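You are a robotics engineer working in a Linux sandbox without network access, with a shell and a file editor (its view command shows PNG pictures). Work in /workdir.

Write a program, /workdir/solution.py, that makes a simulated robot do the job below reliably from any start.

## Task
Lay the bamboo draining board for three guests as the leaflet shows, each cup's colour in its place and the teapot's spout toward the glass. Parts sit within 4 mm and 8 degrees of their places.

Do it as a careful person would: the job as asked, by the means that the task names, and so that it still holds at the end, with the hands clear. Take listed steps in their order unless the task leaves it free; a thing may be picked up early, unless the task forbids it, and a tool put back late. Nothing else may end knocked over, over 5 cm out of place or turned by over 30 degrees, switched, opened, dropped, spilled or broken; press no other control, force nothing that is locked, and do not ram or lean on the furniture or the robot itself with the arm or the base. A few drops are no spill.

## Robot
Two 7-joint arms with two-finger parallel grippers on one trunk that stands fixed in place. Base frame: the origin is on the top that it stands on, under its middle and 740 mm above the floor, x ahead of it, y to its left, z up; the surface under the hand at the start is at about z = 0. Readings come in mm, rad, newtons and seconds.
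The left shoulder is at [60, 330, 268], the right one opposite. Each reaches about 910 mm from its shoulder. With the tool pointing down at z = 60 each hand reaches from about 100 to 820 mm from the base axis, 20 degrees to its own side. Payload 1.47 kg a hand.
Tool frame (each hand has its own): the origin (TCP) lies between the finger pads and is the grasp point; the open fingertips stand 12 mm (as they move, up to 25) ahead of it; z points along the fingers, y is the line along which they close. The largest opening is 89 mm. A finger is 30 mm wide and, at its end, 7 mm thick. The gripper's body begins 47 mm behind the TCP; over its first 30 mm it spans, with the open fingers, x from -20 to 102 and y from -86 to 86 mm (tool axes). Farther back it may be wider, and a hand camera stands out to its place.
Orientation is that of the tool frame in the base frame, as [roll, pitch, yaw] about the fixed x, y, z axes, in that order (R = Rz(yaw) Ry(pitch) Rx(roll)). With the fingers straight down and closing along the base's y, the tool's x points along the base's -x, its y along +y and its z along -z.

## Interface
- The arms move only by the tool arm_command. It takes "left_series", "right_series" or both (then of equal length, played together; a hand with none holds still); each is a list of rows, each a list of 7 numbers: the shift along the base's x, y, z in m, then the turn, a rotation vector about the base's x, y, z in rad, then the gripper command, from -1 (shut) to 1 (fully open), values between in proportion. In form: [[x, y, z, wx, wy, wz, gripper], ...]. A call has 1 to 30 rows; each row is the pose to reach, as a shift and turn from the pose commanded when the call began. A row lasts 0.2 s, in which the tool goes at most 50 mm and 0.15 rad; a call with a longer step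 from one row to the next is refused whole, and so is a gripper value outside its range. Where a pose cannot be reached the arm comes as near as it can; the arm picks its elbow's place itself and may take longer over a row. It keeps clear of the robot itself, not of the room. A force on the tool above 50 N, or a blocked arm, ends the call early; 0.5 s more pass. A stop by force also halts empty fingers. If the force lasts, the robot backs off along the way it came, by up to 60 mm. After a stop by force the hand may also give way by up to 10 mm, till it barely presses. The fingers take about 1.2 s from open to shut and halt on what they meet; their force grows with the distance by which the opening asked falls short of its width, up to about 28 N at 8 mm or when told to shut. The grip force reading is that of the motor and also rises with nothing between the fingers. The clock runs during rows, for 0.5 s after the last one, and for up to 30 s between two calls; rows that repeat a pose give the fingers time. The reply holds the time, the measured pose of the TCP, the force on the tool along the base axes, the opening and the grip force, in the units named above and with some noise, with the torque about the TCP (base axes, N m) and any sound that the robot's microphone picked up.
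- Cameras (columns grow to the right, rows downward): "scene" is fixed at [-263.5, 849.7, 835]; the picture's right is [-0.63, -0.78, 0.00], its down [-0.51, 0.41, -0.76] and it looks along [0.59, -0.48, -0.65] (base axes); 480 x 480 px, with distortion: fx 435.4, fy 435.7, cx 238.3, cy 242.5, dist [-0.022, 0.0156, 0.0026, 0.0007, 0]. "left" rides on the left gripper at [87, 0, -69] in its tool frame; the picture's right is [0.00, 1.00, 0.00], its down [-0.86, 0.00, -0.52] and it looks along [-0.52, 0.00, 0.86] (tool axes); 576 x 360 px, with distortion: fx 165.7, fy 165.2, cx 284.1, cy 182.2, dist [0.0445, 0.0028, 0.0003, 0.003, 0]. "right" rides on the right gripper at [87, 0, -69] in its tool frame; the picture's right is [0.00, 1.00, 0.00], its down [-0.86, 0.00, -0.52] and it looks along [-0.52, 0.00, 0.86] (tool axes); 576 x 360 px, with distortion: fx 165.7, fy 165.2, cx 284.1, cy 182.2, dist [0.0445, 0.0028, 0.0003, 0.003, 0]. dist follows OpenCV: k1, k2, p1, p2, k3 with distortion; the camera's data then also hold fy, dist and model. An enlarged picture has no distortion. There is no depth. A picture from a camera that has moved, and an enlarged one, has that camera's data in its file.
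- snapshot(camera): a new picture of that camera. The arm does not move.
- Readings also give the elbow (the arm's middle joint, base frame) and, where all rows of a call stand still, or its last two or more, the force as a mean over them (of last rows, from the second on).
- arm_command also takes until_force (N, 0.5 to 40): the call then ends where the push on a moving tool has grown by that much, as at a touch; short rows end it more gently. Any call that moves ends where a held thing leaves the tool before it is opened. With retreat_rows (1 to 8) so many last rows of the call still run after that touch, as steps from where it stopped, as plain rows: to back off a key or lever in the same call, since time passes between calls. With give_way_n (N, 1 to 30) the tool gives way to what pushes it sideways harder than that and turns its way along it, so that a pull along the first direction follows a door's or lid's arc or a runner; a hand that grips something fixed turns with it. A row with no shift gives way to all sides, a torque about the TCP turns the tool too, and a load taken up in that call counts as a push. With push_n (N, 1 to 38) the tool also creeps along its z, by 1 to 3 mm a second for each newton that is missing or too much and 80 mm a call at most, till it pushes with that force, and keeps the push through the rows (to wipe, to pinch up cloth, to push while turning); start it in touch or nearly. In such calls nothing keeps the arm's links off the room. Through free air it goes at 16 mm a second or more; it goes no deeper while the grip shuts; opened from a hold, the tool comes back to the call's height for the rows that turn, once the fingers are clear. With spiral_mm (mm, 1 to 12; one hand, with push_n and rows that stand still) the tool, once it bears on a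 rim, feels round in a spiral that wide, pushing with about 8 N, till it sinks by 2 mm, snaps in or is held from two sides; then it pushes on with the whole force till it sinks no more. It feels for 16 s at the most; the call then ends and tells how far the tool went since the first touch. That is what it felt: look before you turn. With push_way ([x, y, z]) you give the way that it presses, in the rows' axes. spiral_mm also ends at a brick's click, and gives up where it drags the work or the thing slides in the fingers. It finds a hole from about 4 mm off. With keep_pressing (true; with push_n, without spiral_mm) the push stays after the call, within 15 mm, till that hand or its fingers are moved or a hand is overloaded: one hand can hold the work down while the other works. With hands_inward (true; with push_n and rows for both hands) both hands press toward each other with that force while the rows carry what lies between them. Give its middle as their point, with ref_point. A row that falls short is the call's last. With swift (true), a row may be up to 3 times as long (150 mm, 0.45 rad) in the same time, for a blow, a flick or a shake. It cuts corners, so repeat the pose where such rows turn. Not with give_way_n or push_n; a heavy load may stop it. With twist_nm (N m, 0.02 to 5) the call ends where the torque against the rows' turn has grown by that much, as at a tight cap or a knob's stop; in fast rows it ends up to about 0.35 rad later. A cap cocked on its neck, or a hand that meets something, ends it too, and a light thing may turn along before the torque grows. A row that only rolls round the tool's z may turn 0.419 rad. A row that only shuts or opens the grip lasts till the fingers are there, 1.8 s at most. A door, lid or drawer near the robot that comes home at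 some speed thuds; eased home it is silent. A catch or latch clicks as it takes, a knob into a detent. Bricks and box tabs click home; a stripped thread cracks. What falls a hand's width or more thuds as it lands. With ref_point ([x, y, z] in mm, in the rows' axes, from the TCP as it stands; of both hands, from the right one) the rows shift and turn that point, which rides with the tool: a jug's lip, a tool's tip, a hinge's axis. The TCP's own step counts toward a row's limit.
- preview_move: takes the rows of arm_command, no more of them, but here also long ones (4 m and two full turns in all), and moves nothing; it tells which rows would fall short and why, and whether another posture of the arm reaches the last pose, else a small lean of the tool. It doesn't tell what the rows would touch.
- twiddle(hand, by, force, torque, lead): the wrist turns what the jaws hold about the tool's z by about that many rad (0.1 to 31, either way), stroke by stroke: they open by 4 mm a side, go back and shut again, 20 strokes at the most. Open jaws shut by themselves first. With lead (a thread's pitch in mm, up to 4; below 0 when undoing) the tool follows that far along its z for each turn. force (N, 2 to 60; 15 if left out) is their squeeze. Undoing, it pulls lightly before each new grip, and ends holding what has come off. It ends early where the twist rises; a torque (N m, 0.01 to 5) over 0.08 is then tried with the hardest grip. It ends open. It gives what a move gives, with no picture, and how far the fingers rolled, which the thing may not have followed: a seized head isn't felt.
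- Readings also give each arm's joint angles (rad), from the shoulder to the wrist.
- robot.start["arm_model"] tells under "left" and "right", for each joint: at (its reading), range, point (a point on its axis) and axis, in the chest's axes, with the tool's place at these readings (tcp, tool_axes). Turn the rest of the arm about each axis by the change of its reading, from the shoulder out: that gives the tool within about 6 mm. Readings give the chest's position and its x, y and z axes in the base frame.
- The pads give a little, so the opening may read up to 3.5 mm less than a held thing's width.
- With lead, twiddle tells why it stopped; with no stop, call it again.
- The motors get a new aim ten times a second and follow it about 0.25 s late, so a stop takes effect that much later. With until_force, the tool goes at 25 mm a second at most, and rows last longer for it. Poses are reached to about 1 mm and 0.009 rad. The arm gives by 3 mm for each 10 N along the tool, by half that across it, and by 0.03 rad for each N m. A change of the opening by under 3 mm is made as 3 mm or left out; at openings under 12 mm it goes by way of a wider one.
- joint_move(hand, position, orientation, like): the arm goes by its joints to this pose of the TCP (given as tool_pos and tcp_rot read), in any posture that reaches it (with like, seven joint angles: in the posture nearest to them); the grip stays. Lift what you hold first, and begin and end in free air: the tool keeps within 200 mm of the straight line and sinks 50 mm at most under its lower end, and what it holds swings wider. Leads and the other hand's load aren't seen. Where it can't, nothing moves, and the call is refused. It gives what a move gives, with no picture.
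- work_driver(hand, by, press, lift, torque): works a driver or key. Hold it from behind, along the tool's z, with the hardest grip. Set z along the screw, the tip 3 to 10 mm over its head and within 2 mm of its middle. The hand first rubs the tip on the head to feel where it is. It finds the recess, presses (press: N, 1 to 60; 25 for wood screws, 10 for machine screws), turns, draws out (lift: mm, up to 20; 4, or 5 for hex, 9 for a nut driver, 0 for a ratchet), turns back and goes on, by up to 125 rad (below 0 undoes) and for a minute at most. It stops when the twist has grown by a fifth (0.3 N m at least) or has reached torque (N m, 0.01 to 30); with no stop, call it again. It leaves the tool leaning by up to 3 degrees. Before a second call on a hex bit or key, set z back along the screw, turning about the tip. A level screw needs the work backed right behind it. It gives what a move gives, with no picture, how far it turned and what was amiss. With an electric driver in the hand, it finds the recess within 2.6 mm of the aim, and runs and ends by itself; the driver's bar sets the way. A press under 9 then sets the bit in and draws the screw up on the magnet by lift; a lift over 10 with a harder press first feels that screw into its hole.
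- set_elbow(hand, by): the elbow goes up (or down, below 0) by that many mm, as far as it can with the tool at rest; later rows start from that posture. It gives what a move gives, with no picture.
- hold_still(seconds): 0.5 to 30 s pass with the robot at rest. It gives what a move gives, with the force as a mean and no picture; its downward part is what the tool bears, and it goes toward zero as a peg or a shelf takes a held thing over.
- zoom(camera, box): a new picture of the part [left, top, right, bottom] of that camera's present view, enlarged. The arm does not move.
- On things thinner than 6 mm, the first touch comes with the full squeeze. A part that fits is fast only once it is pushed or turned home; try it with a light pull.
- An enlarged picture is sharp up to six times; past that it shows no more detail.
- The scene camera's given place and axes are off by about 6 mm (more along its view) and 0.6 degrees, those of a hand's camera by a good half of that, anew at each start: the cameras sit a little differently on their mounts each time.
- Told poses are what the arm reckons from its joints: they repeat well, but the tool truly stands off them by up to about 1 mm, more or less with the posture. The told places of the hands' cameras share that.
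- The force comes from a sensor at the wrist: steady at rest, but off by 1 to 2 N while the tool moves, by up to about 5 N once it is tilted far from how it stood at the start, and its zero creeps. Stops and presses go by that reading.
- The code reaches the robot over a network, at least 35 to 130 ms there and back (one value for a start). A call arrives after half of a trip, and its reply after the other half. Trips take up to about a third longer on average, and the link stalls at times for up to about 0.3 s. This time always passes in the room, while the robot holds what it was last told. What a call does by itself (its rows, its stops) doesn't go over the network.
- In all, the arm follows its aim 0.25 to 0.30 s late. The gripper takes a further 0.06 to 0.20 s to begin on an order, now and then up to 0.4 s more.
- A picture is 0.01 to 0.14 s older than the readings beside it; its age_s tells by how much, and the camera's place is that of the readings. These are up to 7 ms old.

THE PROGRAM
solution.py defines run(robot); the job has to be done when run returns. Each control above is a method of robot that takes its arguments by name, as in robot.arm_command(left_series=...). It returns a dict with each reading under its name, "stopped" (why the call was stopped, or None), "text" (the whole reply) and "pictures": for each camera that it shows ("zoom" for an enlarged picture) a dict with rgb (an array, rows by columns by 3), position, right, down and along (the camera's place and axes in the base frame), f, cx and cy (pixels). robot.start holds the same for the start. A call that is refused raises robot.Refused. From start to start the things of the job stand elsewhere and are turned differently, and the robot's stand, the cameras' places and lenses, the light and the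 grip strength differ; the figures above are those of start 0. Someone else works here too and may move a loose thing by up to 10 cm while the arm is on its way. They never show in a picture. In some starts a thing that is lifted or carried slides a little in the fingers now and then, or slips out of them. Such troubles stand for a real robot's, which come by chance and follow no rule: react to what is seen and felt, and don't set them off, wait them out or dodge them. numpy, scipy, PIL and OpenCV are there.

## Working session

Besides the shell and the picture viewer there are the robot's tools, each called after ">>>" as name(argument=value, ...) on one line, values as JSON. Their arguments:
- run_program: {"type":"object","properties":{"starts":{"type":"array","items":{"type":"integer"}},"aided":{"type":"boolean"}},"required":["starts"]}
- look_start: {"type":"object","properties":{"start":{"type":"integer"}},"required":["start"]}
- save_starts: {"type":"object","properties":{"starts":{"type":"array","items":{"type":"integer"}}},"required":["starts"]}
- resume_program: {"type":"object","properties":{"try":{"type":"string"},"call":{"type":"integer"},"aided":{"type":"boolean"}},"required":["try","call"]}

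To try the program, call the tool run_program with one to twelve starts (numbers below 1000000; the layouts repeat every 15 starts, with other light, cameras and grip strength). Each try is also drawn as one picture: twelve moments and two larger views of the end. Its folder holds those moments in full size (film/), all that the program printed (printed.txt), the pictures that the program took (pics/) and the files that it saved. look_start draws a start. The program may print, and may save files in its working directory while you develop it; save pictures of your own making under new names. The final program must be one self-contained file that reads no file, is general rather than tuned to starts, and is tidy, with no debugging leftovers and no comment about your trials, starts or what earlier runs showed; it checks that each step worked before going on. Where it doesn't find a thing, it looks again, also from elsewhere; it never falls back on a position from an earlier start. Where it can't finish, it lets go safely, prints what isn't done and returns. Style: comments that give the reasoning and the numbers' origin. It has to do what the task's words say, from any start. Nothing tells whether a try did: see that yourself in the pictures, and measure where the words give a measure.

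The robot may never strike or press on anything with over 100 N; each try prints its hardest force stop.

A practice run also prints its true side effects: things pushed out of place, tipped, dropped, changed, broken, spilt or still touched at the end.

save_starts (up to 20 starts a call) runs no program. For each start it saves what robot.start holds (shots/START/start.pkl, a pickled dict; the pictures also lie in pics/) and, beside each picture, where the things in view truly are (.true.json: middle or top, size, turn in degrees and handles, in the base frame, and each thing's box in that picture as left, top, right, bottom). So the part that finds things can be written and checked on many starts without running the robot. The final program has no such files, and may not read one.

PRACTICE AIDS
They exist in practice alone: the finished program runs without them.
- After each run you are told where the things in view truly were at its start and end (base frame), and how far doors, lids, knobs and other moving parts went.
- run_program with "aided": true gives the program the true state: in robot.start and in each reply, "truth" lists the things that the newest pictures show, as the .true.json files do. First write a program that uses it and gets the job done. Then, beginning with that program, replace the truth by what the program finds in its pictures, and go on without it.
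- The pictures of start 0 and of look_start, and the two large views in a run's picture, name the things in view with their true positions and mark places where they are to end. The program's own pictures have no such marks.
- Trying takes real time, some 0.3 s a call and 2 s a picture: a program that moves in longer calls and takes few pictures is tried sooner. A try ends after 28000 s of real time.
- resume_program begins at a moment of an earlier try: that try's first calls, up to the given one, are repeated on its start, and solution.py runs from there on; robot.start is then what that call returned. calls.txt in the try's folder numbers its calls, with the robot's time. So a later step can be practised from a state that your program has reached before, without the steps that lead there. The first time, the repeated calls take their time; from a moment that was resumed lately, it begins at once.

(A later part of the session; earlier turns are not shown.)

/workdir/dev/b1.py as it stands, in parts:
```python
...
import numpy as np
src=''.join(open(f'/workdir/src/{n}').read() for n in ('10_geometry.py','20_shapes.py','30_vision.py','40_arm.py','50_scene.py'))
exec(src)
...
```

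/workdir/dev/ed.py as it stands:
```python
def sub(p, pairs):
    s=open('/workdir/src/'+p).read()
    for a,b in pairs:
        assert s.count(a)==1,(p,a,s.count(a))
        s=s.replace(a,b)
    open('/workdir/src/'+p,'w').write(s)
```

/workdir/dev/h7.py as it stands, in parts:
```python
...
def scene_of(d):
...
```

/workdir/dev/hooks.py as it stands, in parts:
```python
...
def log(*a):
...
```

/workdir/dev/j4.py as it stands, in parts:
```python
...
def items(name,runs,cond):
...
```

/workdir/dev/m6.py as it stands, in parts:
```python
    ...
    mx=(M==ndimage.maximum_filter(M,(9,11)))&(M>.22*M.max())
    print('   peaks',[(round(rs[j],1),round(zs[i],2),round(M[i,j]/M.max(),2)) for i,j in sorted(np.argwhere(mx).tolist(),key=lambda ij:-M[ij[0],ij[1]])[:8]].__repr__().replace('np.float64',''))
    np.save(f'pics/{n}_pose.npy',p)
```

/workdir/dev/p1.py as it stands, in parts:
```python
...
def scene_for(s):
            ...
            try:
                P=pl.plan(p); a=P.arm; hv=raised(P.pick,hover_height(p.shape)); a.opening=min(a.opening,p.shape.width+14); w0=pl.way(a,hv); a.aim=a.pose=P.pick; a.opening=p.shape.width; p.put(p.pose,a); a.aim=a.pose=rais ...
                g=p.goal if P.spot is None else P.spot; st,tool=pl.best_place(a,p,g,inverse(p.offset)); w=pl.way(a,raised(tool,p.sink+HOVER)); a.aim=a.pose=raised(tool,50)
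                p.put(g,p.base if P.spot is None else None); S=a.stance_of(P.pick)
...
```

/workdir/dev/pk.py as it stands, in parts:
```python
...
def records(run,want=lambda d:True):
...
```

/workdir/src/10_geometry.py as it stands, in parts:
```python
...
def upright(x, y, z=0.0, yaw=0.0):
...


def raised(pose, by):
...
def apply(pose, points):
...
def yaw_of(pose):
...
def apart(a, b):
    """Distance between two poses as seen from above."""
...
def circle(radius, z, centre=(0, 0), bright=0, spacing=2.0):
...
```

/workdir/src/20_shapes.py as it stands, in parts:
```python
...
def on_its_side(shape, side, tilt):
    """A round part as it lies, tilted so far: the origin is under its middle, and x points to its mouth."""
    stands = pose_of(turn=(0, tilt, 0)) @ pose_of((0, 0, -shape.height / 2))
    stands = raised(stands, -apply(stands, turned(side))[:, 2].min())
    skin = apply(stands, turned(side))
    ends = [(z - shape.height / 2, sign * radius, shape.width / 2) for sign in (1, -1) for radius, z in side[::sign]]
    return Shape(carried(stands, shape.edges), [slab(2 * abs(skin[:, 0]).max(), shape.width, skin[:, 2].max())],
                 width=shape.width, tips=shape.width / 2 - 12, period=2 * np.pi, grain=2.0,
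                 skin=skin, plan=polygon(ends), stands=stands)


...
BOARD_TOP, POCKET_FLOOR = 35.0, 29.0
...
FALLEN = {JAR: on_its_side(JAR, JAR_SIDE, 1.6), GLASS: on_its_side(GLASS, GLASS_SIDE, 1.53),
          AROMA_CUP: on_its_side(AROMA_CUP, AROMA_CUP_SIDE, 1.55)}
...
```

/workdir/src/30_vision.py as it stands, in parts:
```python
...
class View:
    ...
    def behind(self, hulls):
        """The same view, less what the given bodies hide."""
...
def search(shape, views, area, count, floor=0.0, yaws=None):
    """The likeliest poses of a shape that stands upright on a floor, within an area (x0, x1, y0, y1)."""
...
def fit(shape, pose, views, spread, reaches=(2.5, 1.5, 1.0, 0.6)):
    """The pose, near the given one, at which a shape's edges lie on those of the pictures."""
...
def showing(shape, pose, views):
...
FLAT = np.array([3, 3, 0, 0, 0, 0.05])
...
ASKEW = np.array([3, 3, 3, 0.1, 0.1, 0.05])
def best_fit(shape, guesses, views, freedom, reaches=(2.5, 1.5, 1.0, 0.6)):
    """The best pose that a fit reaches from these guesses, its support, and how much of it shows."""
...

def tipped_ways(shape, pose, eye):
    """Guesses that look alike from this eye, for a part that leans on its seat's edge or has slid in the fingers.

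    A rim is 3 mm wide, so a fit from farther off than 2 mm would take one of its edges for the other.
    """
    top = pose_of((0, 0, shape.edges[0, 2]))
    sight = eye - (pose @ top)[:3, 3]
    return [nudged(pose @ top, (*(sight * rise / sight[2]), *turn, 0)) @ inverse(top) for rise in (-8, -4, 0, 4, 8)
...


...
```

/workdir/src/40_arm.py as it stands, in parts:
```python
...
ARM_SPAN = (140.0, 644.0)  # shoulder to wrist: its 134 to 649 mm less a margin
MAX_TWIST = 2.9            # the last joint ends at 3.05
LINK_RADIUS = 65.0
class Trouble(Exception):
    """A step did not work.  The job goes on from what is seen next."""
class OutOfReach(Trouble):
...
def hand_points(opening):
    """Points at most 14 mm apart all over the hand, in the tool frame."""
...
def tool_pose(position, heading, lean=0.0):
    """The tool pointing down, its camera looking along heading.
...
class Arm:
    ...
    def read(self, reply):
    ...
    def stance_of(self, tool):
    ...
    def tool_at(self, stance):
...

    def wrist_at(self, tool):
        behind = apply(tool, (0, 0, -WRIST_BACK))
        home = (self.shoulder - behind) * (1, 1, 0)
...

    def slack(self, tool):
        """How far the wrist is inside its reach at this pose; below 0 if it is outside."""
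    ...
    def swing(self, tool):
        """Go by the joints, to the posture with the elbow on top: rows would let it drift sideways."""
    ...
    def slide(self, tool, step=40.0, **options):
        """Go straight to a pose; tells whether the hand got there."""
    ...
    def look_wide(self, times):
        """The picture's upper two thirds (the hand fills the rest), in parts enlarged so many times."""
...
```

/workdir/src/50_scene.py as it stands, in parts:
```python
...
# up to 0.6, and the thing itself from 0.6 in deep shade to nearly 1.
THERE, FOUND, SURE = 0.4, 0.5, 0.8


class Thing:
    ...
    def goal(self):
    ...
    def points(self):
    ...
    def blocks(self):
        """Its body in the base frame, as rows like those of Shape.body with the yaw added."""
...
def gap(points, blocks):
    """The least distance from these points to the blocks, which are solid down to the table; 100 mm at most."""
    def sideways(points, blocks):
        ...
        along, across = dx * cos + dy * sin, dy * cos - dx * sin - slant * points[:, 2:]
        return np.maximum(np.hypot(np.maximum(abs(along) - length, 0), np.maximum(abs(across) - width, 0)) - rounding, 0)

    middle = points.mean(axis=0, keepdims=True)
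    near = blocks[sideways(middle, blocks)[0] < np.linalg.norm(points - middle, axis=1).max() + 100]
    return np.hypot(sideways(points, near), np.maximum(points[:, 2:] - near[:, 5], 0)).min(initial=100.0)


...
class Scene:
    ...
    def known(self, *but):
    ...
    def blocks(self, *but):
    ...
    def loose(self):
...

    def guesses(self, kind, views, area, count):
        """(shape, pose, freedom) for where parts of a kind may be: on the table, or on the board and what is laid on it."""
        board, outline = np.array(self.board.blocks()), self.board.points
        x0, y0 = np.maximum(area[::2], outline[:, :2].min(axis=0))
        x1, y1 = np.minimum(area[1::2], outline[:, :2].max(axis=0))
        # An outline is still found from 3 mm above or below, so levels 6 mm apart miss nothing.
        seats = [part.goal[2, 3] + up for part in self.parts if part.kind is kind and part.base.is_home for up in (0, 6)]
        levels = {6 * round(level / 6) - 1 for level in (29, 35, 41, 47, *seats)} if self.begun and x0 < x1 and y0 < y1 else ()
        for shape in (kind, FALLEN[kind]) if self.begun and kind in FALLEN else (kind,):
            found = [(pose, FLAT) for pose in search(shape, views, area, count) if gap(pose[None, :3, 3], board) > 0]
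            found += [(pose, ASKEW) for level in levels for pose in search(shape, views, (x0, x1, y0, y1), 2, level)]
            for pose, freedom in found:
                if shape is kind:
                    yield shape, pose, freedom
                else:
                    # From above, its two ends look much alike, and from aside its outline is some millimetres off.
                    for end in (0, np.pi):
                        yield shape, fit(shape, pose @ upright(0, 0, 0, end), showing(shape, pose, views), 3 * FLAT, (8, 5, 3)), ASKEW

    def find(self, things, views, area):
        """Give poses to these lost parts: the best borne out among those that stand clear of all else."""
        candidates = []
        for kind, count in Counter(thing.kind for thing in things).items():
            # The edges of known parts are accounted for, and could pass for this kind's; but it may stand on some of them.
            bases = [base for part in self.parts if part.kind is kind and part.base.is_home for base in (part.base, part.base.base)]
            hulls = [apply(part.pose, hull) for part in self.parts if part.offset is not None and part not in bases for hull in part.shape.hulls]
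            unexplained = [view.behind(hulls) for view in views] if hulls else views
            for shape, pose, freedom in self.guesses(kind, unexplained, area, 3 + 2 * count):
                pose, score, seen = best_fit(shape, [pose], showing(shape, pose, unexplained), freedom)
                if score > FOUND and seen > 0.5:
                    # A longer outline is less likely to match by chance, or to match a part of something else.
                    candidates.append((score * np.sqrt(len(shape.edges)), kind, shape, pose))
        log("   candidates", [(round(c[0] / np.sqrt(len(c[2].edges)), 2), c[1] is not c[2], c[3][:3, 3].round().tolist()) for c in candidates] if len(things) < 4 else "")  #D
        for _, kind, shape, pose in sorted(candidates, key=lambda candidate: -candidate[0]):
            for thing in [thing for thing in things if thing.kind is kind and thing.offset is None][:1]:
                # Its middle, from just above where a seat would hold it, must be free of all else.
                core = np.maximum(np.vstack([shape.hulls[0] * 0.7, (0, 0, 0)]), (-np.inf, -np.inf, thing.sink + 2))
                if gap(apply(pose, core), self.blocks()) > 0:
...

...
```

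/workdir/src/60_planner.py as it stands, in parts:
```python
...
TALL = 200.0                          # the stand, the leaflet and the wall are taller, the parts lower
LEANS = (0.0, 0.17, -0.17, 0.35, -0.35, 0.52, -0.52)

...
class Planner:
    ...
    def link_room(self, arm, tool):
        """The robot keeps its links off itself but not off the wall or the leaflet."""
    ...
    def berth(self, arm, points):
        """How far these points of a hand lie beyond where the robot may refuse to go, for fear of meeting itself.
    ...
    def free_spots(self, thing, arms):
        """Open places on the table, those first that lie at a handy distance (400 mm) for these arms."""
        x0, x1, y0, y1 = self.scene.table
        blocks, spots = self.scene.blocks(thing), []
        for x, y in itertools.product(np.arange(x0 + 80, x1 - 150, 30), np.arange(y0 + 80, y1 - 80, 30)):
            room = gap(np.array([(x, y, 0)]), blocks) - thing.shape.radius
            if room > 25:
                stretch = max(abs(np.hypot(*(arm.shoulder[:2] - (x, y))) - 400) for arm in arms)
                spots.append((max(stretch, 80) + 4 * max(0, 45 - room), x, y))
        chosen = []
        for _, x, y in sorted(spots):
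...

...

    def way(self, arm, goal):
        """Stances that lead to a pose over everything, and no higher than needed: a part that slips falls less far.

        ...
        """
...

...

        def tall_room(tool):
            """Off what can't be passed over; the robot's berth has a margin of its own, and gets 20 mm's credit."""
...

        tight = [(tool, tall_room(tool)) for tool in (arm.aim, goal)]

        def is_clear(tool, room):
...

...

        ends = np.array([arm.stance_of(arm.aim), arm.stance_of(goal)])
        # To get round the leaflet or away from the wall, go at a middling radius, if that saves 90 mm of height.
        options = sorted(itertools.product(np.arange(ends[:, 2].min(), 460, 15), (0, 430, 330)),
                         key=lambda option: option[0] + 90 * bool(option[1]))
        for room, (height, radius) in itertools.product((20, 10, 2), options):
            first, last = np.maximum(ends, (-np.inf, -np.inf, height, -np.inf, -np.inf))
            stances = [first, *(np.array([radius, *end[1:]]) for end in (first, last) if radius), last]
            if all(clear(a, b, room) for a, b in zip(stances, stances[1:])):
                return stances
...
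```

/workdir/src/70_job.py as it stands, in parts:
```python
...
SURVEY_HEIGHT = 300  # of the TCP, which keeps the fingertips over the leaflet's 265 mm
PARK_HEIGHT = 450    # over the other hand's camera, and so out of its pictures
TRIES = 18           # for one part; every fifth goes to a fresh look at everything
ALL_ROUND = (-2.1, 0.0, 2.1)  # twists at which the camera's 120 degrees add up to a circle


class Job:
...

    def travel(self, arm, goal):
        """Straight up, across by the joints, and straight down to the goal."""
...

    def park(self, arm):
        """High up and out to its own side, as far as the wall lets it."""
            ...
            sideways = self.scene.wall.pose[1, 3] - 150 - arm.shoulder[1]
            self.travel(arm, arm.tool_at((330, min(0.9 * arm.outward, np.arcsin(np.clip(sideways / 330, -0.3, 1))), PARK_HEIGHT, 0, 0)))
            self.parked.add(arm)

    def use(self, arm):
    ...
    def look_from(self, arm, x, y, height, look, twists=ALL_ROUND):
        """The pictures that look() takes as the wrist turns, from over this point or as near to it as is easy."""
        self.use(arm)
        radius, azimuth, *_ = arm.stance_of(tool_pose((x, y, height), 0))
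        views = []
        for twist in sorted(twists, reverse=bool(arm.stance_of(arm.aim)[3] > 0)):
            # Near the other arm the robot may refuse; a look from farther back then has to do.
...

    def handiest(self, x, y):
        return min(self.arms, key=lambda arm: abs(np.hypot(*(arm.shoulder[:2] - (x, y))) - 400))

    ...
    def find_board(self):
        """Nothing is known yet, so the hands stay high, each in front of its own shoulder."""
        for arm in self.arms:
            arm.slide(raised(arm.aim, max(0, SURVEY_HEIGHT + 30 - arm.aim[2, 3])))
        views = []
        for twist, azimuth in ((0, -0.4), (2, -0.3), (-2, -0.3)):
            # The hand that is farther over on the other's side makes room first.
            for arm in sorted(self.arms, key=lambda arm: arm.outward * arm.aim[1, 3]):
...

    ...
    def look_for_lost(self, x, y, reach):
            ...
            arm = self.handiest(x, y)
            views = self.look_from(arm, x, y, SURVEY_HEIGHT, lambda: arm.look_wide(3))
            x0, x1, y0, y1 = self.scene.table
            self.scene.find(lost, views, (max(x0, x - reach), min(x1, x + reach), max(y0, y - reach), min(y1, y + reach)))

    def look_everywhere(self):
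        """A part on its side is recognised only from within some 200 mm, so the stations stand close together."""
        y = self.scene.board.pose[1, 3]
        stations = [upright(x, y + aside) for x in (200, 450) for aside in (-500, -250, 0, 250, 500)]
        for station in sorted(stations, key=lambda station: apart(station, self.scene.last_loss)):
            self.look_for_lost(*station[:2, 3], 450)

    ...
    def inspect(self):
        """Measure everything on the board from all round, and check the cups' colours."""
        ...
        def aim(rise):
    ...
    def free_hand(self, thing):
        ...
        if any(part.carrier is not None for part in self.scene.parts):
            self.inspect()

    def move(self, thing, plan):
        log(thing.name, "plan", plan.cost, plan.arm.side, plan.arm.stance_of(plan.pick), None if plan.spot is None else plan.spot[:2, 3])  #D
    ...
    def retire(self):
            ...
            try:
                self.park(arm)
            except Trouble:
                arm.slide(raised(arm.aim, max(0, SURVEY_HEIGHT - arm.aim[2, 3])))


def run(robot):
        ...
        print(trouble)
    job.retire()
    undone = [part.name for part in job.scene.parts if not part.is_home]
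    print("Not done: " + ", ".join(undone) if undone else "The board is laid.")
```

View /tmp/m.png

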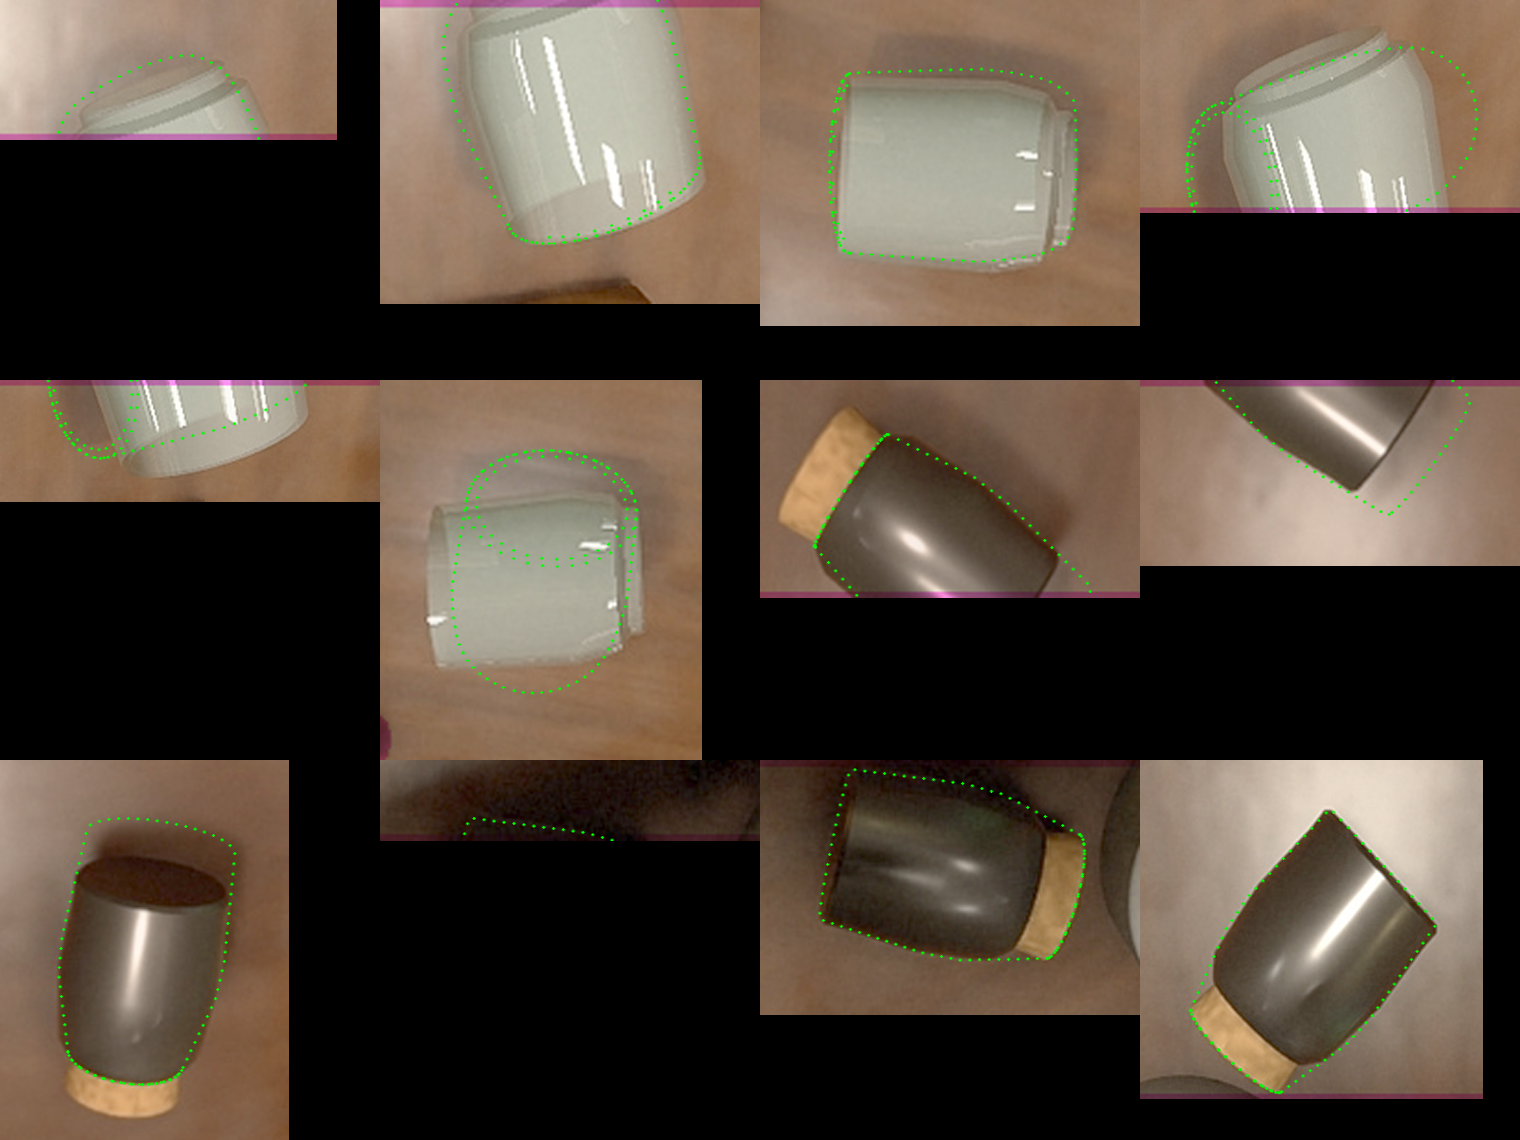

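```bash
cd /workdir && cat > dev/h13.py <<'E'
import sys; sys.path.insert(0,'/workdir/dev')
from h7 import *
def settle(shape,pose,views):
    views=showing(shape,pose,views)
    def tried(guesses): return best_fit(shape,[fit(shape,g,views,3*FLAT,(8,5,3)) for g in guesses],views,ASKEW)
    best=tried([pose,pose@upright(0,0,0,np.pi)]); first=best[1]
    for _ in range(3):
        if best[0] is None or best[1]<0.2: break
        p=upright(*best[0][:2,3],pose[2,3],yaw_of(best[0]))
        other=tried([p@upright(*s) for s in ((10,0),(-10,0),(0,5),(0,-5),(0,0,0,.3),(0,0,0,-.3),(0,0,0,np.pi))])
        if other[1]<best[1]+.03: break
        best=other
    return best,first
CASES=[('013_start16',38,240,-195),('013_start16',42,240,-195),('013_start16',44,240,-195),('017_start86',39,476,-164),('018_start89',11,320,-421),('018_start84',9,51,87)]
for run,n,x,y in CASES:
    for d in records(run,lambda d:d['n']==int(n)):
        sc=scene_of(d); part=[p for p in sc.parts if p.name in d['names']][0]; sh=FALLEN[part.kind]
        hulls=[apply(p.pose,h) for p in sc.parts if p.offset is not None for h in p.shape.hulls]
        V=[v.behind(hulls) for v in d['views']]
        for grain in eval(sys.argv[1]):
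            sh.grain=grain; t=time.time(); out=[]
            for pose in search(sh,V,d['area'],5):
                (p,s,seen),first=settle(sh,pose,V)
                if p is not None: out.append('%s d%.0f>%.0f y%.0f s%.2f>%.2f n%.1f'%('*' if apart(pose,upright(x,y))<30 else '',apart(pose,upright(x,y)),apart(p,upright(x,y)),np.degrees(yaw_of(p)),first,s,seen) if apart(pose,upright(x,y))<30 else '%.2f'%s)
            print(run[-2:],n,grain,'%.0fs'%(time.time()-t),out)
E
python3 dev/h13.py "(2.,3.,4.)"
```

```text
16 38 2.0 6s ['0.40', '0.47', '0.51', '* d4>4 y101 s0.38>0.62 n3.3', '0.19']
16 38 3.0 5s ['0.40', '0.47', '0.52', '* d4>5 y101 s0.43>0.50 n3.3', '0.19']
16 38 4.0 5s ['0.40', '* d1>4 y101 s0.43>0.62 n3.3', '0.52', '0.31', '0.16']
16 42 2.0 4s ['0.09', '0.44', '0.36', '0.48', '0.32']
16 42 3.0 3s ['0.06', '0.45', '0.31', '0.10', '* d11>3 y101 s0.47>0.72 n2.3']
16 42 4.0 4s ['* d12>3 y101 s0.23>0.72 n2.3', '0.09', '0.31', '0.47', '0.37']
16 44 2.0 4s ['0.40', '0.43', '0.35', '0.49', '0.44']
16 44 3.0 4s ['0.39', '0.37', '0.49', '0.44', '0.43']
16 44 4.0 4s ['0.38', '0.35', '0.44', '* d14>11 y-76 s0.19>0.19 n2.0', '0.09']
86 39 2.0 3s ['0.17', '0.16', '* d8>1 y13 s0.81>0.81 n3.1', '0.36', '0.14']
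86 39 3.0 3s ['0.20', '* d10>1 y12 s0.81>0.81 n3.1', '0.41', '0.23', '0.17']
86 39 4.0 3s ['* d9>1 y13 s0.81>0.81 n3.1', '0.11', '0.35', '0.57', '0.28']
89 11 2.0 3s ['* d11>1 y156 s0.59>0.77 n3.1', '0.21', '0.13', '0.22', '0.07']
89 11 3.0 3s ['* d12>1 y156 s0.60>0.77 n3.1', '0.41', '0.22', '0.11', '0.10']
89 11 4.0 3s ['* d11>1 y156 s0.59>0.77 n3.1', '0.41', '0.22', '0.04', '0.10']
84 9 2.0 9s ['* d2>2 y-135 s0.70>0.70 n3.5', '0.52', '0.44', '0.44', '0.60']
84 9 3.0 5s ['* d4>2 y-135 s0.70>0.70 n3.5', '0.52', '0.36', '0.38', '0.46']
84 9 4.0 6s ['* d4>1 y-135 s0.70>0.70 n3.5', '0.60', '0.38', '0.43', '0.40']
```

```bash
cd /workdir && python3 - <<'E'
import sys; sys.path.insert(0,'dev')
from ed import sub
sub('20_shapes.py',[('period=2 * np.pi, grain=2.0,\n','period=2 * np.pi, grain=shape.width / 14,\n')])
sub('30_vision.py',[('''def tipped_ways(''','''def refit_lying(shape, pose, views):
    """A fit to a part on its side easily takes one end for the other, or a shoulder for an end: try the neighbouring poses."""
    steps = [upright(*step) for step in ((0, 0, 0, np.pi), (10, 0), (-10, 0), (0, 5), (0, -5), (0, 0, 0, 0.3), (0, 0, 0, -0.3))]
    best, tries = (pose, 0.0), [pose, pose @ steps[0]]
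    while True:
        other = best_fit(shape, [fit(shape, guess, views, 3 * FLAT, (8, 5, 3)) for guess in tries], views, ASKEW)
        if other[1] < best[1] + 0.03:
            return best[0]
        best, tries = other, [upright(*other[0][:2, 3], pose[2, 3], yaw_of(other[0])) @ step for step in steps]


def tipped_ways(''')])
s=open('src/50_scene.py').read()
a=s.index('    def guesses(self'); b=s.index('        log("   candidates"')
s=s[:a]+'''    def guesses(self, kind, views, area, count):
        """(shape, pose, freedom) for where parts of a kind may be: on the table, or on the board and what is laid on it."""
        board, outline = np.array(self.board.blocks()), self.board.points
        x0, y0 = np.maximum(area[::2], outline[:, :2].min(axis=0))
        x1, y1 = np.minimum(area[1::2], outline[:, :2].max(axis=0))

        def on_table(shape):
            return [pose for pose in search(shape, views, area, count) if gap(pose[None, :3, 3], board) > 0]

        def on_board(shape, levels):
            return [pose for level in levels if self.begun and x0 < x1 and y0 < y1
                    for pose in search(shape, views, (x0, x1, y0, y1), 2, level)]

        # An outline is still found from 3 mm above or below, so levels 6 mm apart miss nothing.
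        seats = [part.goal[2, 3] + up for part in self.parts if part.kind is kind and part.base.is_home for up in (0, 6)]
        yield from ((kind, pose, FLAT) for pose in on_table(kind))
        yield from ((kind, pose, ASKEW) for pose in on_board(kind, {6 * round(level / 6) - 1 for level in (29, 35, 41, 47, *seats)}))
        if self.begun and kind in FALLEN:
            shape = FALLEN[kind]
            for pose in on_table(shape) + on_board(shape, (BOARD_TOP, BOARD_TOP + 10)):
                yield shape, refit_lying(shape, pose, showing(shape, pose, views)), ASKEW

    def find(self, things, views, area):
        """Give poses to these lost parts: the best borne out among those that stand clear of all else."""
        candidates = []
        for kind, count in Counter(thing.kind for thing in things).items():
            # The edges of known things are accounted for, and could pass for this kind's; but it may stand on some of them.
            bases = [self.wall, self.board] + [base for part in self.parts if part.kind is kind and part.base.is_home
                                               for base in (part.base, part.base.base)]
            hulls = [apply(other.pose, hull) for other in self.known(*bases) for hull in other.shape.hulls]
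            unexplained = [view.behind(hulls) for view in views]
            for shape, pose, freedom in self.guesses(kind, unexplained, area, 3 + 2 * count):
                pose, score, seen = best_fit(shape, [pose], showing(shape, pose, unexplained), freedom)
                if score > (FOUND if shape is kind else FOUND_LYING) and seen > 0.5:
                    # A longer outline is less likely to match by chance, or to match a part of something else.
                    candidates.append((score * np.sqrt(len(shape.edges)), kind, shape, pose))
'''+s[b:]
s=s.replace('''THERE, FOUND, SURE = 0.4, 0.5, 0.8
''','''THERE, FOUND, SURE = 0.4, 0.5, 0.8
FOUND_LYING = 0.58  # any two straight edges side by side give a part on its side up to 0.55
''')
open('src/50_scene.py','w').write(s)
E
python3 dev/h7.py 018_start89:11 018_start84:9 017_start85:127,130 013_start16:38,42,44 017_start86:39 | sed 's/np.float64//g' | grep -v find | cut -c1-250
```

```text
   candidates [((0.77), True, [321.0, -421.0, -2.0])]
11 5.4 [('leaf jar', True, 156)]
   candidates [((0.7), True, [51.0, 86.0, -2.0])]
9 7.8 [('leaf jar', True, -135)]
   candidates [((0.77), False, [252.0, -111.0, 33.0])]
127 0.9 [("blue cups' coaster", False, 91)]
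   candidates [((0.9), False, [252.0, -110.0, 32.0]), ((0.9), False, [252.0, -110.0, 32.0]), ((0.89), False, [252.0, -110.0, 32.0])]
130 0.6 [("blue cups' coaster", False, 91)]
   candidates []
38 8.2 []
   candidates [((0.72), True, [238.0, -192.0, 1.0])]
42 9.6 [('glass', True, 101)]
   candidates [((0.72), True, [240.0, -192.0, 0.0])]
44 8.8 [('glass', True, 101)]
   candidates [((0.81), True, [475.0, -165.0, -0.0])]
39 7.8 [('glass', True, 12)]
```

```bash
cd /workdir && python3 - <<'E'
import sys; sys.path.insert(0,'dev')
from ed import sub
sub('50_scene.py',[('''            # The edges of known things are accounted for, and could pass for this kind's; but it may stand on some of them.
            bases = [self.wall, self.board] + [base for part in self.parts if part.kind is kind and part.base.is_home
                                               for base in (part.base, part.base.base)]
            hulls = [apply(other.pose, hull) for other in self.known(*bases) for hull in other.shape.hulls]
''','''            # The edges of known parts are accounted for, and could pass for this kind's; but it may stand on some of them.
            bases = [base for part in self.parts if part.kind is kind and part.base.is_home for base in (part.base, part.base.base)]
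            hulls = [apply(other.pose, hull) for other in self.known(*bases) if other in self.parts for hull in other.shape.hulls]
''')])
sub('60_planner.py',[('''        """Open places on the table, those first that lie at a handy distance (400 mm) for these arms."""
        x0, x1, y0, y1 = self.scene.table
        blocks, spots = self.scene.blocks(thing), []
        for x, y in itertools.product(np.arange(x0 + 80, x1 - 150, 30), np.arange(y0 + 80, y1 - 80, 30)):
            room = gap(np.array([(x, y, 0)]), blocks) - thing.shape.radius
            if room > 25:
                stretch = max(abs(np.hypot(*(arm.shoulder[:2] - (x, y))) - 400) for arm in arms)
                spots.append((max(stretch, 80) + 4 * max(0, 45 - room), x, y))
''','''        """Open places on the table, those first that are handy for these arms and not far from the part."""
        _, front, y0, y1 = self.scene.table
        blocks, spots = self.scene.blocks(thing), []
        for x, y in itertools.product(np.arange(110, front - 150, 30), np.arange(y0 + 80, y1 - 80, 30)):
            room = gap(np.array([(x, y, 0)]), blocks) - thing.shape.radius
            if room > 25:
                stretch = max(80, *(arm.stretch(x, y) for arm in arms))
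                spots.append((stretch + 4 * max(0, 45 - room) + 0.1 * apart(thing.pose, upright(x, y)), x, y))
'''),
('''    def way(self, arm, goal):
''','''    def way(self, arm, goal, detours):
'''),
('''        # To get round the leaflet or away from the wall, go at a middling radius, if that saves 90 mm of height.
        options = sorted(itertools.product(np.arange(ends[:, 2].min(), 460, 15), (0, 430, 330)),
                         key=lambda option: option[0] + 90 * bool(option[1]))
        for room, (height, radius) in itertools.product((20, 10, 2), options):
            first, last = np.maximum(ends, (-np.inf, -np.inf, height, -np.inf, -np.inf))
            stances = [first, *(np.array([radius, *end[1:]]) for end in (first, last) if radius), last]
''','''        # A detour has to save 90 mm of height.
        options = sorted(itertools.product(np.arange(ends[:, 2].min(), 460, 15), detours),
                         key=lambda option: option[0] + 90 * bool(option[1]))
        for room, (height, detour) in itertools.product((20, 10, 2), options):
            stances = list(np.maximum(ends, (-np.inf, -np.inf, height, -np.inf, -np.inf)))
            if detour:
                radius, azimuth = detour
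                stances[1:1] = [np.array([radius, np.clip(end[1], -azimuth, azimuth), *end[2:]]) for end in stances]
'''),
('''LEANS = (0.0,''','''# (radius, greatest azimuth) by which a way may go: round the leaflet, off the wall, or out from beside the trunk.
DETOURS = (None, (430, np.pi), (330, np.pi), (400, 0.9), (330, 0.4))
LEANS = (0.0,''')])
sub('40_arm.py',[('''MAX_TWIST = 2.9 ''','''MAX_AZIMUTH = 1.15         # farther round, a raised arm comes near the trunk, the other arm or the wall
MAX_TWIST = 2.9 '''),
('''    def wrist_at(self, tool):
''','''    def stretch(self, x, y):
        """How far a point lies off where this arm works most easily: 400 mm out, and ahead rather than aside."""
        radius, azimuth, *_ = self.stance_of(tool_pose((x, y, 0), 0))
        return abs(radius - 400) + radius * max(0, abs(azimuth) - MAX_AZIMUTH) * 2

    def wrist_at(self, tool):
''')])
s=open('src/70_job.py').read()
a=s.index('    def travel(self'); b=s.index('    def park(self')
s=s[:a]+'''    def follow(self, arm, stances):
        rise = stances[0][2] - arm.aim[2, 3]
        if rise > 1 and not arm.slide(raised(arm.aim, rise)):
            raise Trouble(f"the {arm.side} hand could not rise")
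        for a, b in zip(stances, stances[1:]):
            # The joints bow a way by about 12 mm in 160, which is within the room left for it.
            # A leaning tool strays from the blend as it twists or tips, so it goes in shorter pieces too.
            radius, _, height, twist, lean = abs(b - a)
            pieces = 1 + int(max(np.hypot(radius, height) / 160, lean / 0.55, twist * max(abs(a[4]), abs(b[4])) / 0.8))
            for stance in np.linspace(a, b, pieces + 1)[1:]:
                arm.swing(arm.tool_at(stance))

    def travel(self, arm, goal):
        """Straight up, across by the joints, and straight down to the goal."""
        stances = self.planner.way(arm, goal, DETOURS)
        log("  travel", arm.side, np.array(stances))  #D
        self.parked.discard(arm)
        try:
            self.follow(arm, stances)
        except OutOfReach:
            # The robot knows its own body better; the widest detour keeps farthest from it.
            self.follow(arm, self.planner.way(arm, goal, DETOURS[-1:]))
        if not arm.slide(goal):
            raise OutOfReach(f"the {arm.side} hand could not come down")

'''+s[b:]
open('src/70_job.py','w').write(s)
sub('70_job.py',[('''        radius, azimuth, *_ = arm.stance_of(tool_pose((x, y, height), 0))
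        views = []
''','''        radius, azimuth, *_ = arm.stance_of(tool_pose((x, y, height), 0))
        azimuth, views = np.clip(azimuth, -MAX_AZIMUTH, MAX_AZIMUTH), []
'''),
('''key=lambda arm: abs(np.hypot(*(arm.shoulder[:2] - (x, y))) - 400))''','''key=lambda arm: arm.stretch(x, y))'''),
('''            views = self.look_from(arm, x, y, SURVEY_HEIGHT, lambda: arm.look_wide(3))
''','''            views = self.look_from(arm, x, y, SURVEY_HEIGHT, lambda: arm.look_wide(3), TWICE_ROUND)
'''),
('''ALL_ROUND = (-2.1, 0.0, 2.1)  # twists at which the camera's 120 degrees add up to a circle
''','''# Twists at which the camera's 120 degrees add up to a circle.  From one place a round thing
# passes for a smaller one nearer by, so a search has to see everything from two.
ALL_ROUND = (-2.1, 0.0, 2.1)
TWICE_ROUND = (-2.6, -1.56, -0.52, 0.52, 1.56, 2.6)
'''),
('''        """A part on its side is recognised only from within some 200 mm, so the stations stand close together."""
        y = self.scene.board.pose[1, 3]
        stations = [upright(x, y + aside) for x in (200, 450) for aside in (-500, -250, 0, 250, 500)]
''','''        """A part on its side is recognised only from within some 250 mm, so the stations stand close together."""
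        y = self.scene.board.pose[1, 3]
        stations = [upright(x, y + aside) for x in (220, 460) for aside in (-450, -150, 150, 450)]
''')])
E
sed -i 's/pl.way(a,hv)/pl.way(a,hv,DETOURS)/; s/pl.way(a,raised(tool,p.sink+HOVER))/pl.way(a,raised(tool,p.sink+HOVER),DETOURS)/' dev/p1.py
python3 dev/h7.py 018_start89:11 018_start84:9 013_start16:42 | sed 's/np.float64//g' | grep -v find | cut -c1-250
cat > dev/p2.py <<'E'
import sys; sys.path.insert(0,'/workdir/dev')
from p1 import *
for lay,k,st in ((9,1,(360,1.53,300,2.1,0)),(8,0,(465.06,-1.56,242.16,0.8,-0.37)),(14,0,(463.6,-1.56,240,0.8,-0.37))):
    job=scene_for(lay); a=job.arms[k]; a.aim=a.pose=a.tool_at(st); t=time.time()
    print(np.round(job.planner.way(a,a.tool_at((330,.7*a.outward,450,0,0)),DETOURS),2).tolist(),round(time.time()-t,1))
for lay in range(15):
    job=scene_for(lay); p=job.scene.parts[0]
    print(lay,[[s[:2,3].astype(int).tolist() for s in job.planner.free_spots(p,arms)] for arms in ([job.arms[0]],[job.arms[1]],job.arms)])
E
python3 dev/p2.py | sed 's/, /,/g'
```

```text
   candidates [((0.77), True, [321.0, -421.0, -2.0])]
11 3.7 [('leaf jar', True, 156)]
   candidates [((0.7), True, [52.0, 85.0, -2.0])]
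9 12.0 [('leaf jar', True, -135)]
   candidates [((0.72), True, [238.0, -192.0, 1.0])]
42 15.4 [('glass', True, 101)]Traceback (most recent call last):
  File "/workdir/dev/p2.py", line 5, in <module>
    print(np.round(job.planner.way(a,a.tool_at((330,.7*a.outward,450,0,0)),DETOURS),2).tolist(),round(time.time()-t,1))
                   ~~~~~~~~~~~~~~~^^^^^^^^^^^^^^^^^^^^^^^^^^^^^^^^^^^^^^^^^^^^^^^^^
  File "<string>", line 1275, in way
pk.OutOfReach: no clear way for the right hand
```

```bash
cd /workdir && cat > dev/p3.py <<'E'
import sys; sys.path.insert(0,'/workdir/dev')
from p1 import *
for lay,k,st in ((9,1,(360,1.53,300,2.1,0)),(8,0,(465.06,-1.56,242.16,0.8,-0.37))):
    job=scene_for(lay); a=job.arms[k]; pl=job.planner; B=job.scene.blocks(); tall=B[:,5]>TALL
    for s in np.linspace(st,(400,np.sign(st[1])*.9,*st[2:]),6):
        t=a.tool_at(s); h=apply(t,hand_points(89)); print(s.round(2),round(gap(h,B[tall]),1),round(pl.berth(a,h),1),round(gap(h,B[~tall]),1),round(a.slack(t)),round(pl.link_room(a,t)))
E
python3 dev/p3.py
```

```text
[360.     1.53 300.     2.1    0.  ] 0.0 84.7 100.0 246 35
[368.    1.4 300.    2.1   0. ] 7.5 81.2 100.0 240 35
[376.     1.28 300.     2.1    0.  ] 53.5 96.8 100.0 234 35
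[384.     1.15 300.     2.1    0.  ] 100.0 127.5 100.0 228 35
[392.     1.03 300.     2.1    0.  ] 100.0 172.3 100.0 222 35
[400.    0.9 300.    2.1   0. ] 100.0 210.2 100.0 216 35
[ 4.6506e+02 -1.5600e+00  2.4216e+02  8.0000e-01 -3.7000e-01] 0.0 -1.4 100.0 244 35
[ 4.5205e+02 -1.4300e+00  2.4216e+02  8.0000e-01 -3.7000e-01] 0.0 13.5 100.0 232 35
[ 4.3904e+02 -1.3000e+00  2.4216e+02  8.0000e-01 -3.7000e-01] 32.2 44.8 100.0 222 35
[ 4.2602e+02 -1.1600e+00  2.4216e+02  8.0000e-01 -3.7000e-01] 66.7 90.8 100.0 211 35
[ 4.1301e+02 -1.0300e+00  2.4216e+02  8.0000e-01 -3.7000e-01] 100.0 142.4 100.0 200 35
[ 4.0000e+02 -9.0000e-01  2.4216e+02  8.0000e-01 -3.7000e-01] 100.0 189.9 100.0 190 35
```

```bash
cd /workdir && python3 - <<'E'
import sys; sys.path.insert(0,'dev')
from ed import sub
sub('50_scene.py',[('''        return np.maximum(np.hypot(np.maximum(abs(along) - length, 0), np.maximum(abs(across) - width, 0)) - rounding, 0)
''','''        return np.hypot(np.maximum(abs(along) - length, 0), np.maximum(abs(across) - width, 0)) - rounding
'''),
('''    return np.hypot(sideways(points, near), np.maximum(points[:, 2:] - near[:, 5], 0)).min(initial=100.0)
''','''    aside, above = sideways(points, near), points[:, 2:] - near[:, 5]
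    return np.where(above > 0, np.hypot(np.maximum(aside, 0), above), aside).min(initial=100.0)
'''),
('''which are solid down to the table; 100 mm at most."""''','''which are solid down to the table: 100 mm at most, 0 or less inside."""''')])
sub('60_planner.py',[('''        tight = [(tool, tall_room(tool)) for tool in (arm.aim, goal)]
''','''        if gap(apply(goal, points), blocks[tall]) < 1:
            raise OutOfReach(f"no room there for the {arm.side} hand")
        tight = [(tool, tall_room(tool)) for tool in (arm.aim, goal)]
''')])
E
python3 dev/p2.py | sed 's/, /,/g'
```

```text
[[360.0,1.53,300.0,2.1,0.0],[330.0,-0.7,450.0,0.0,0.0]] 0.2
[[465.06,-1.56,242.16,0.8,-0.37],[330.0,0.7,450.0,0.0,0.0]] 0.3Traceback (most recent call last):
  File "/workdir/dev/p2.py", line 5, in <module>
    print(np.round(job.planner.way(a,a.tool_at((330,.7*a.outward,450,0,0)),DETOURS),2).tolist(),round(time.time()-t,1))
                   ~~~~~~~~~~~~~~~^^^^^^^^^^^^^^^^^^^^^^^^^^^^^^^^^^^^^^^^^^^^^^^^^
  File "<string>", line 1278, in way
pk.OutOfReach: no clear way for the left hand
```

```bash
cd /workdir && python3 - <<'E'
import sys; sys.path.insert(0,'dev')
from ed import sub
sub('70_job.py',[('''            self.travel(arm, arm.tool_at((330, min(0.9 * arm.outward, np.arcsin(np.clip(sideways / 330, -0.3, 1))), PARK_HEIGHT, 0, 0)))
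            self.parked.add(arm)
''','''            goal = arm.tool_at((330, min(0.9 * arm.outward, np.arcsin(np.clip(sideways / 330, -0.3, 1))), PARK_HEIGHT, 0, 0))
            try:
                self.travel(arm, goal)
            except OutOfReach:
                # High over everything, the robot can be left to find its own way round its body.
                arm.slide(raised(arm.aim, PARK_HEIGHT - arm.aim[2, 3]))
                arm.swing(goal)
            self.parked.add(arm)
'''),
('''        self.inspect()
        for part in self.scene.loose():
''','''        for arm in self.arms:
            self.park(arm)
        self.inspect()
        for part in self.scene.loose():
'''),
('''            try:
                self.park(arm)
            except Trouble:
                arm.slide(raised(arm.aim, max(0, SURVEY_HEIGHT - arm.aim[2, 3])))
''','''            try:
                self.park(arm)
            except Trouble as trouble:
                print(trouble)
'''),
('''    job.retire()
''','''    if job.scene.table is not None:
        job.retire()
''')])
E
sed -i 's/,(14,0,(463.6,-1.56,240,0.8,-0.37))//' dev/p2.py; python3 dev/p2.py | sed 's/, /,/g'; timeout 400 python3 dev/p1.py 0 4 8 9 10 13 14
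```

```text
[[360.0,1.53,300.0,2.1,0.0],[330.0,-0.7,450.0,0.0,0.0]] 0.3
[[465.06,-1.56,242.16,0.8,-0.37],[330.0,0.7,450.0,0.0,0.0]] 0.4
0 [[[290,-54],[470,306],[470,396],[230,6]],[[290,-54],[440,-234],[530,-294],[380,-294]],[[290,-54],[230,6],[230,-114],[140,66]]]
1 [[[410,400],[350,460],[350,550],[260,580]],[[440,-350],[470,-440],[410,-500],[320,-530]],[[320,-200],[320,310],[440,-350],[170,-170]]]
2 [[[200,10],[470,250],[320,160],[380,280]],[[440,-500],[440,-590],[350,-620],[530,-500]],[[200,10],[230,100],[290,160],[530,70]]]
3 [[[290,-90],[380,-90],[500,480],[200,-90]],[[380,-90],[470,-90],[290,-90],[380,-300]],[[290,-90],[380,-90],[200,-90],[470,-60]]]
4 [[[500,310],[320,160],[500,400],[410,430]],[[500,-470],[380,-680],[500,-560],[290,-650]],[[290,160],[320,250],[140,-110],[470,310]]]
5 [[[530,160],[470,70],[470,460],[560,250]],[[470,-230],[470,-140],[380,-380],[440,-560]],[[470,40],[470,-110],[200,130],[470,-200]]]
6 [[[470,83],[380,293],[470,413],[470,503]],[[410,-217],[410,-307],[470,-37],[380,-457]],[[470,-7],[470,83],[410,-217],[350,-277]]]
7 [[[350,-14],[260,-44],[170,-44],[470,526]],[[350,-14],[260,-44],[530,-254],[380,-314]],[[350,-14],[260,-44],[170,-44],[230,-134]]]
8 [[[380,460],[320,520],[410,550],[260,580]],[[530,-230],[410,-440],[470,-320],[470,-500]],[[320,-200],[140,-50],[470,-170],[530,-230]]]
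9 [[[380,590],[380,680],[440,410],[290,710]],[[440,-220],[530,-250],[470,-310],[380,-280]],[[470,-70],[140,80],[320,-250],[410,-220]]]
10 [[[410,530],[320,530],[260,590],[440,380]],[[470,-400],[530,-340],[470,-490],[320,-550]],[[140,-10],[140,80],[350,-310],[560,-280]]]
11 [[[290,571],[230,631],[320,661],[260,721]],[[470,-89],[500,-179],[470,-359],[530,-419]],[[470,-29],[260,-89],[470,-119],[170,-89]]]
12 [[[200,41],[320,11],[200,581],[170,131]],[[200,41],[320,-169],[530,-229],[500,-319]],[[200,41],[320,11],[320,-169],[140,101]]]
13 [[[260,586],[200,646],[440,436],[320,646]],[[320,-164],[410,-284],[380,-374],[410,-464]],[[320,-164],[140,-74],[470,16],[140,16]]]
14 [[[260,-100],[320,500],[200,710],[500,560]],[[500,-220],[380,-310],[410,-400],[260,-100]],[[260,-100],[320,-160],[440,-100],[320,-250]]]
0 34s jar:l0.1 res:l0.0 gla:r0.0 tea:l0.2 sie:l0.0 lid:l0.0 coa:l4.6L0.52 coa:l2.3L0.35 coa:l0.7h140 aro:l2.1L0.17 aro:l1.6L0.17h140 aro:r0.0 tas:l3.1L0.35h140 tas:r1.1h140 tas:r0.0
4 10s jar:r0.0 res:l1.1L0.17h140 gla:r2.6L0.35 tea:l0.1h155 sie:r0.0 lid:l0.0 coa:r0.0 coa:r1.3 coa:l3.9L-0.52h140 aro:r0.0h140 aro:r0.0h140 aro:r0.0h140 tas:r2.1L0.17 tas:r0.0h140 tas:r0.7
8 12s jar:l0.0 res:l2.1L0.35 gla:r0.0 tea:l0.3 sie:r0.0 lid:l0.0 coa:l0.2 coa:r0.6 coa:l2.0L-0.17h140 aro:l1.3L0.17 aro:l0.0 aro:r0.0 tas:l0.0h140 tas:r2.1L0.35 tas:r0.0
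9 18s jar:l0.0 res:l1.3L0.17 gla:r0.0 tea:l0.3 sie:l0.0 lid:l0.0 coa:l2.2L0.17 coa:l0.1 coa:l2.7L0.35h140 aro:l1.2L0.17 aro:l0.0 aro:l1.1L0.17 tas:r0.4 tas:r0.0h140 tas:r0.0
10 20s jar:r0.0 res:l0.0 gla:r2.1L0.35 tea:l0.2 sie:r0.0 lid:l0.0 coa:l0.0 coa:l0.1 coa:l3.6L0.52 aro:l0.0 aro:r0.0h140 aro:r0.0h140 tas:r2.9L0.35 tas:r0.0h140 tas:l0.3
13 11s jar:l0.1 res:l0.0 gla:r1.0L0.17 tea:l0.3 sie:r0.0 lid:l0.0 coa:r0.8 coa:l0.2h140 coa:l4.0L-0.52h140 aro:l1.1L0.17h140 aro:l0.0 aro:l0.0 tas:r0.0h140 tas:l0.0h140 tas:r1.1L0.17h170
14 16s jar:l0.0 res:l0.0 gla:r3.1L0.52 tea:l0.2 sie:l0.1 lid:l0.0 coa:r0.5v coa:l0.1h140 coa:l3.5L-0.52h140 aro:r0.8h140 aro:r0.0h140 aro:r0.0 tas:r0.0h155 tas:r0.0h140 tas:r0.0
```

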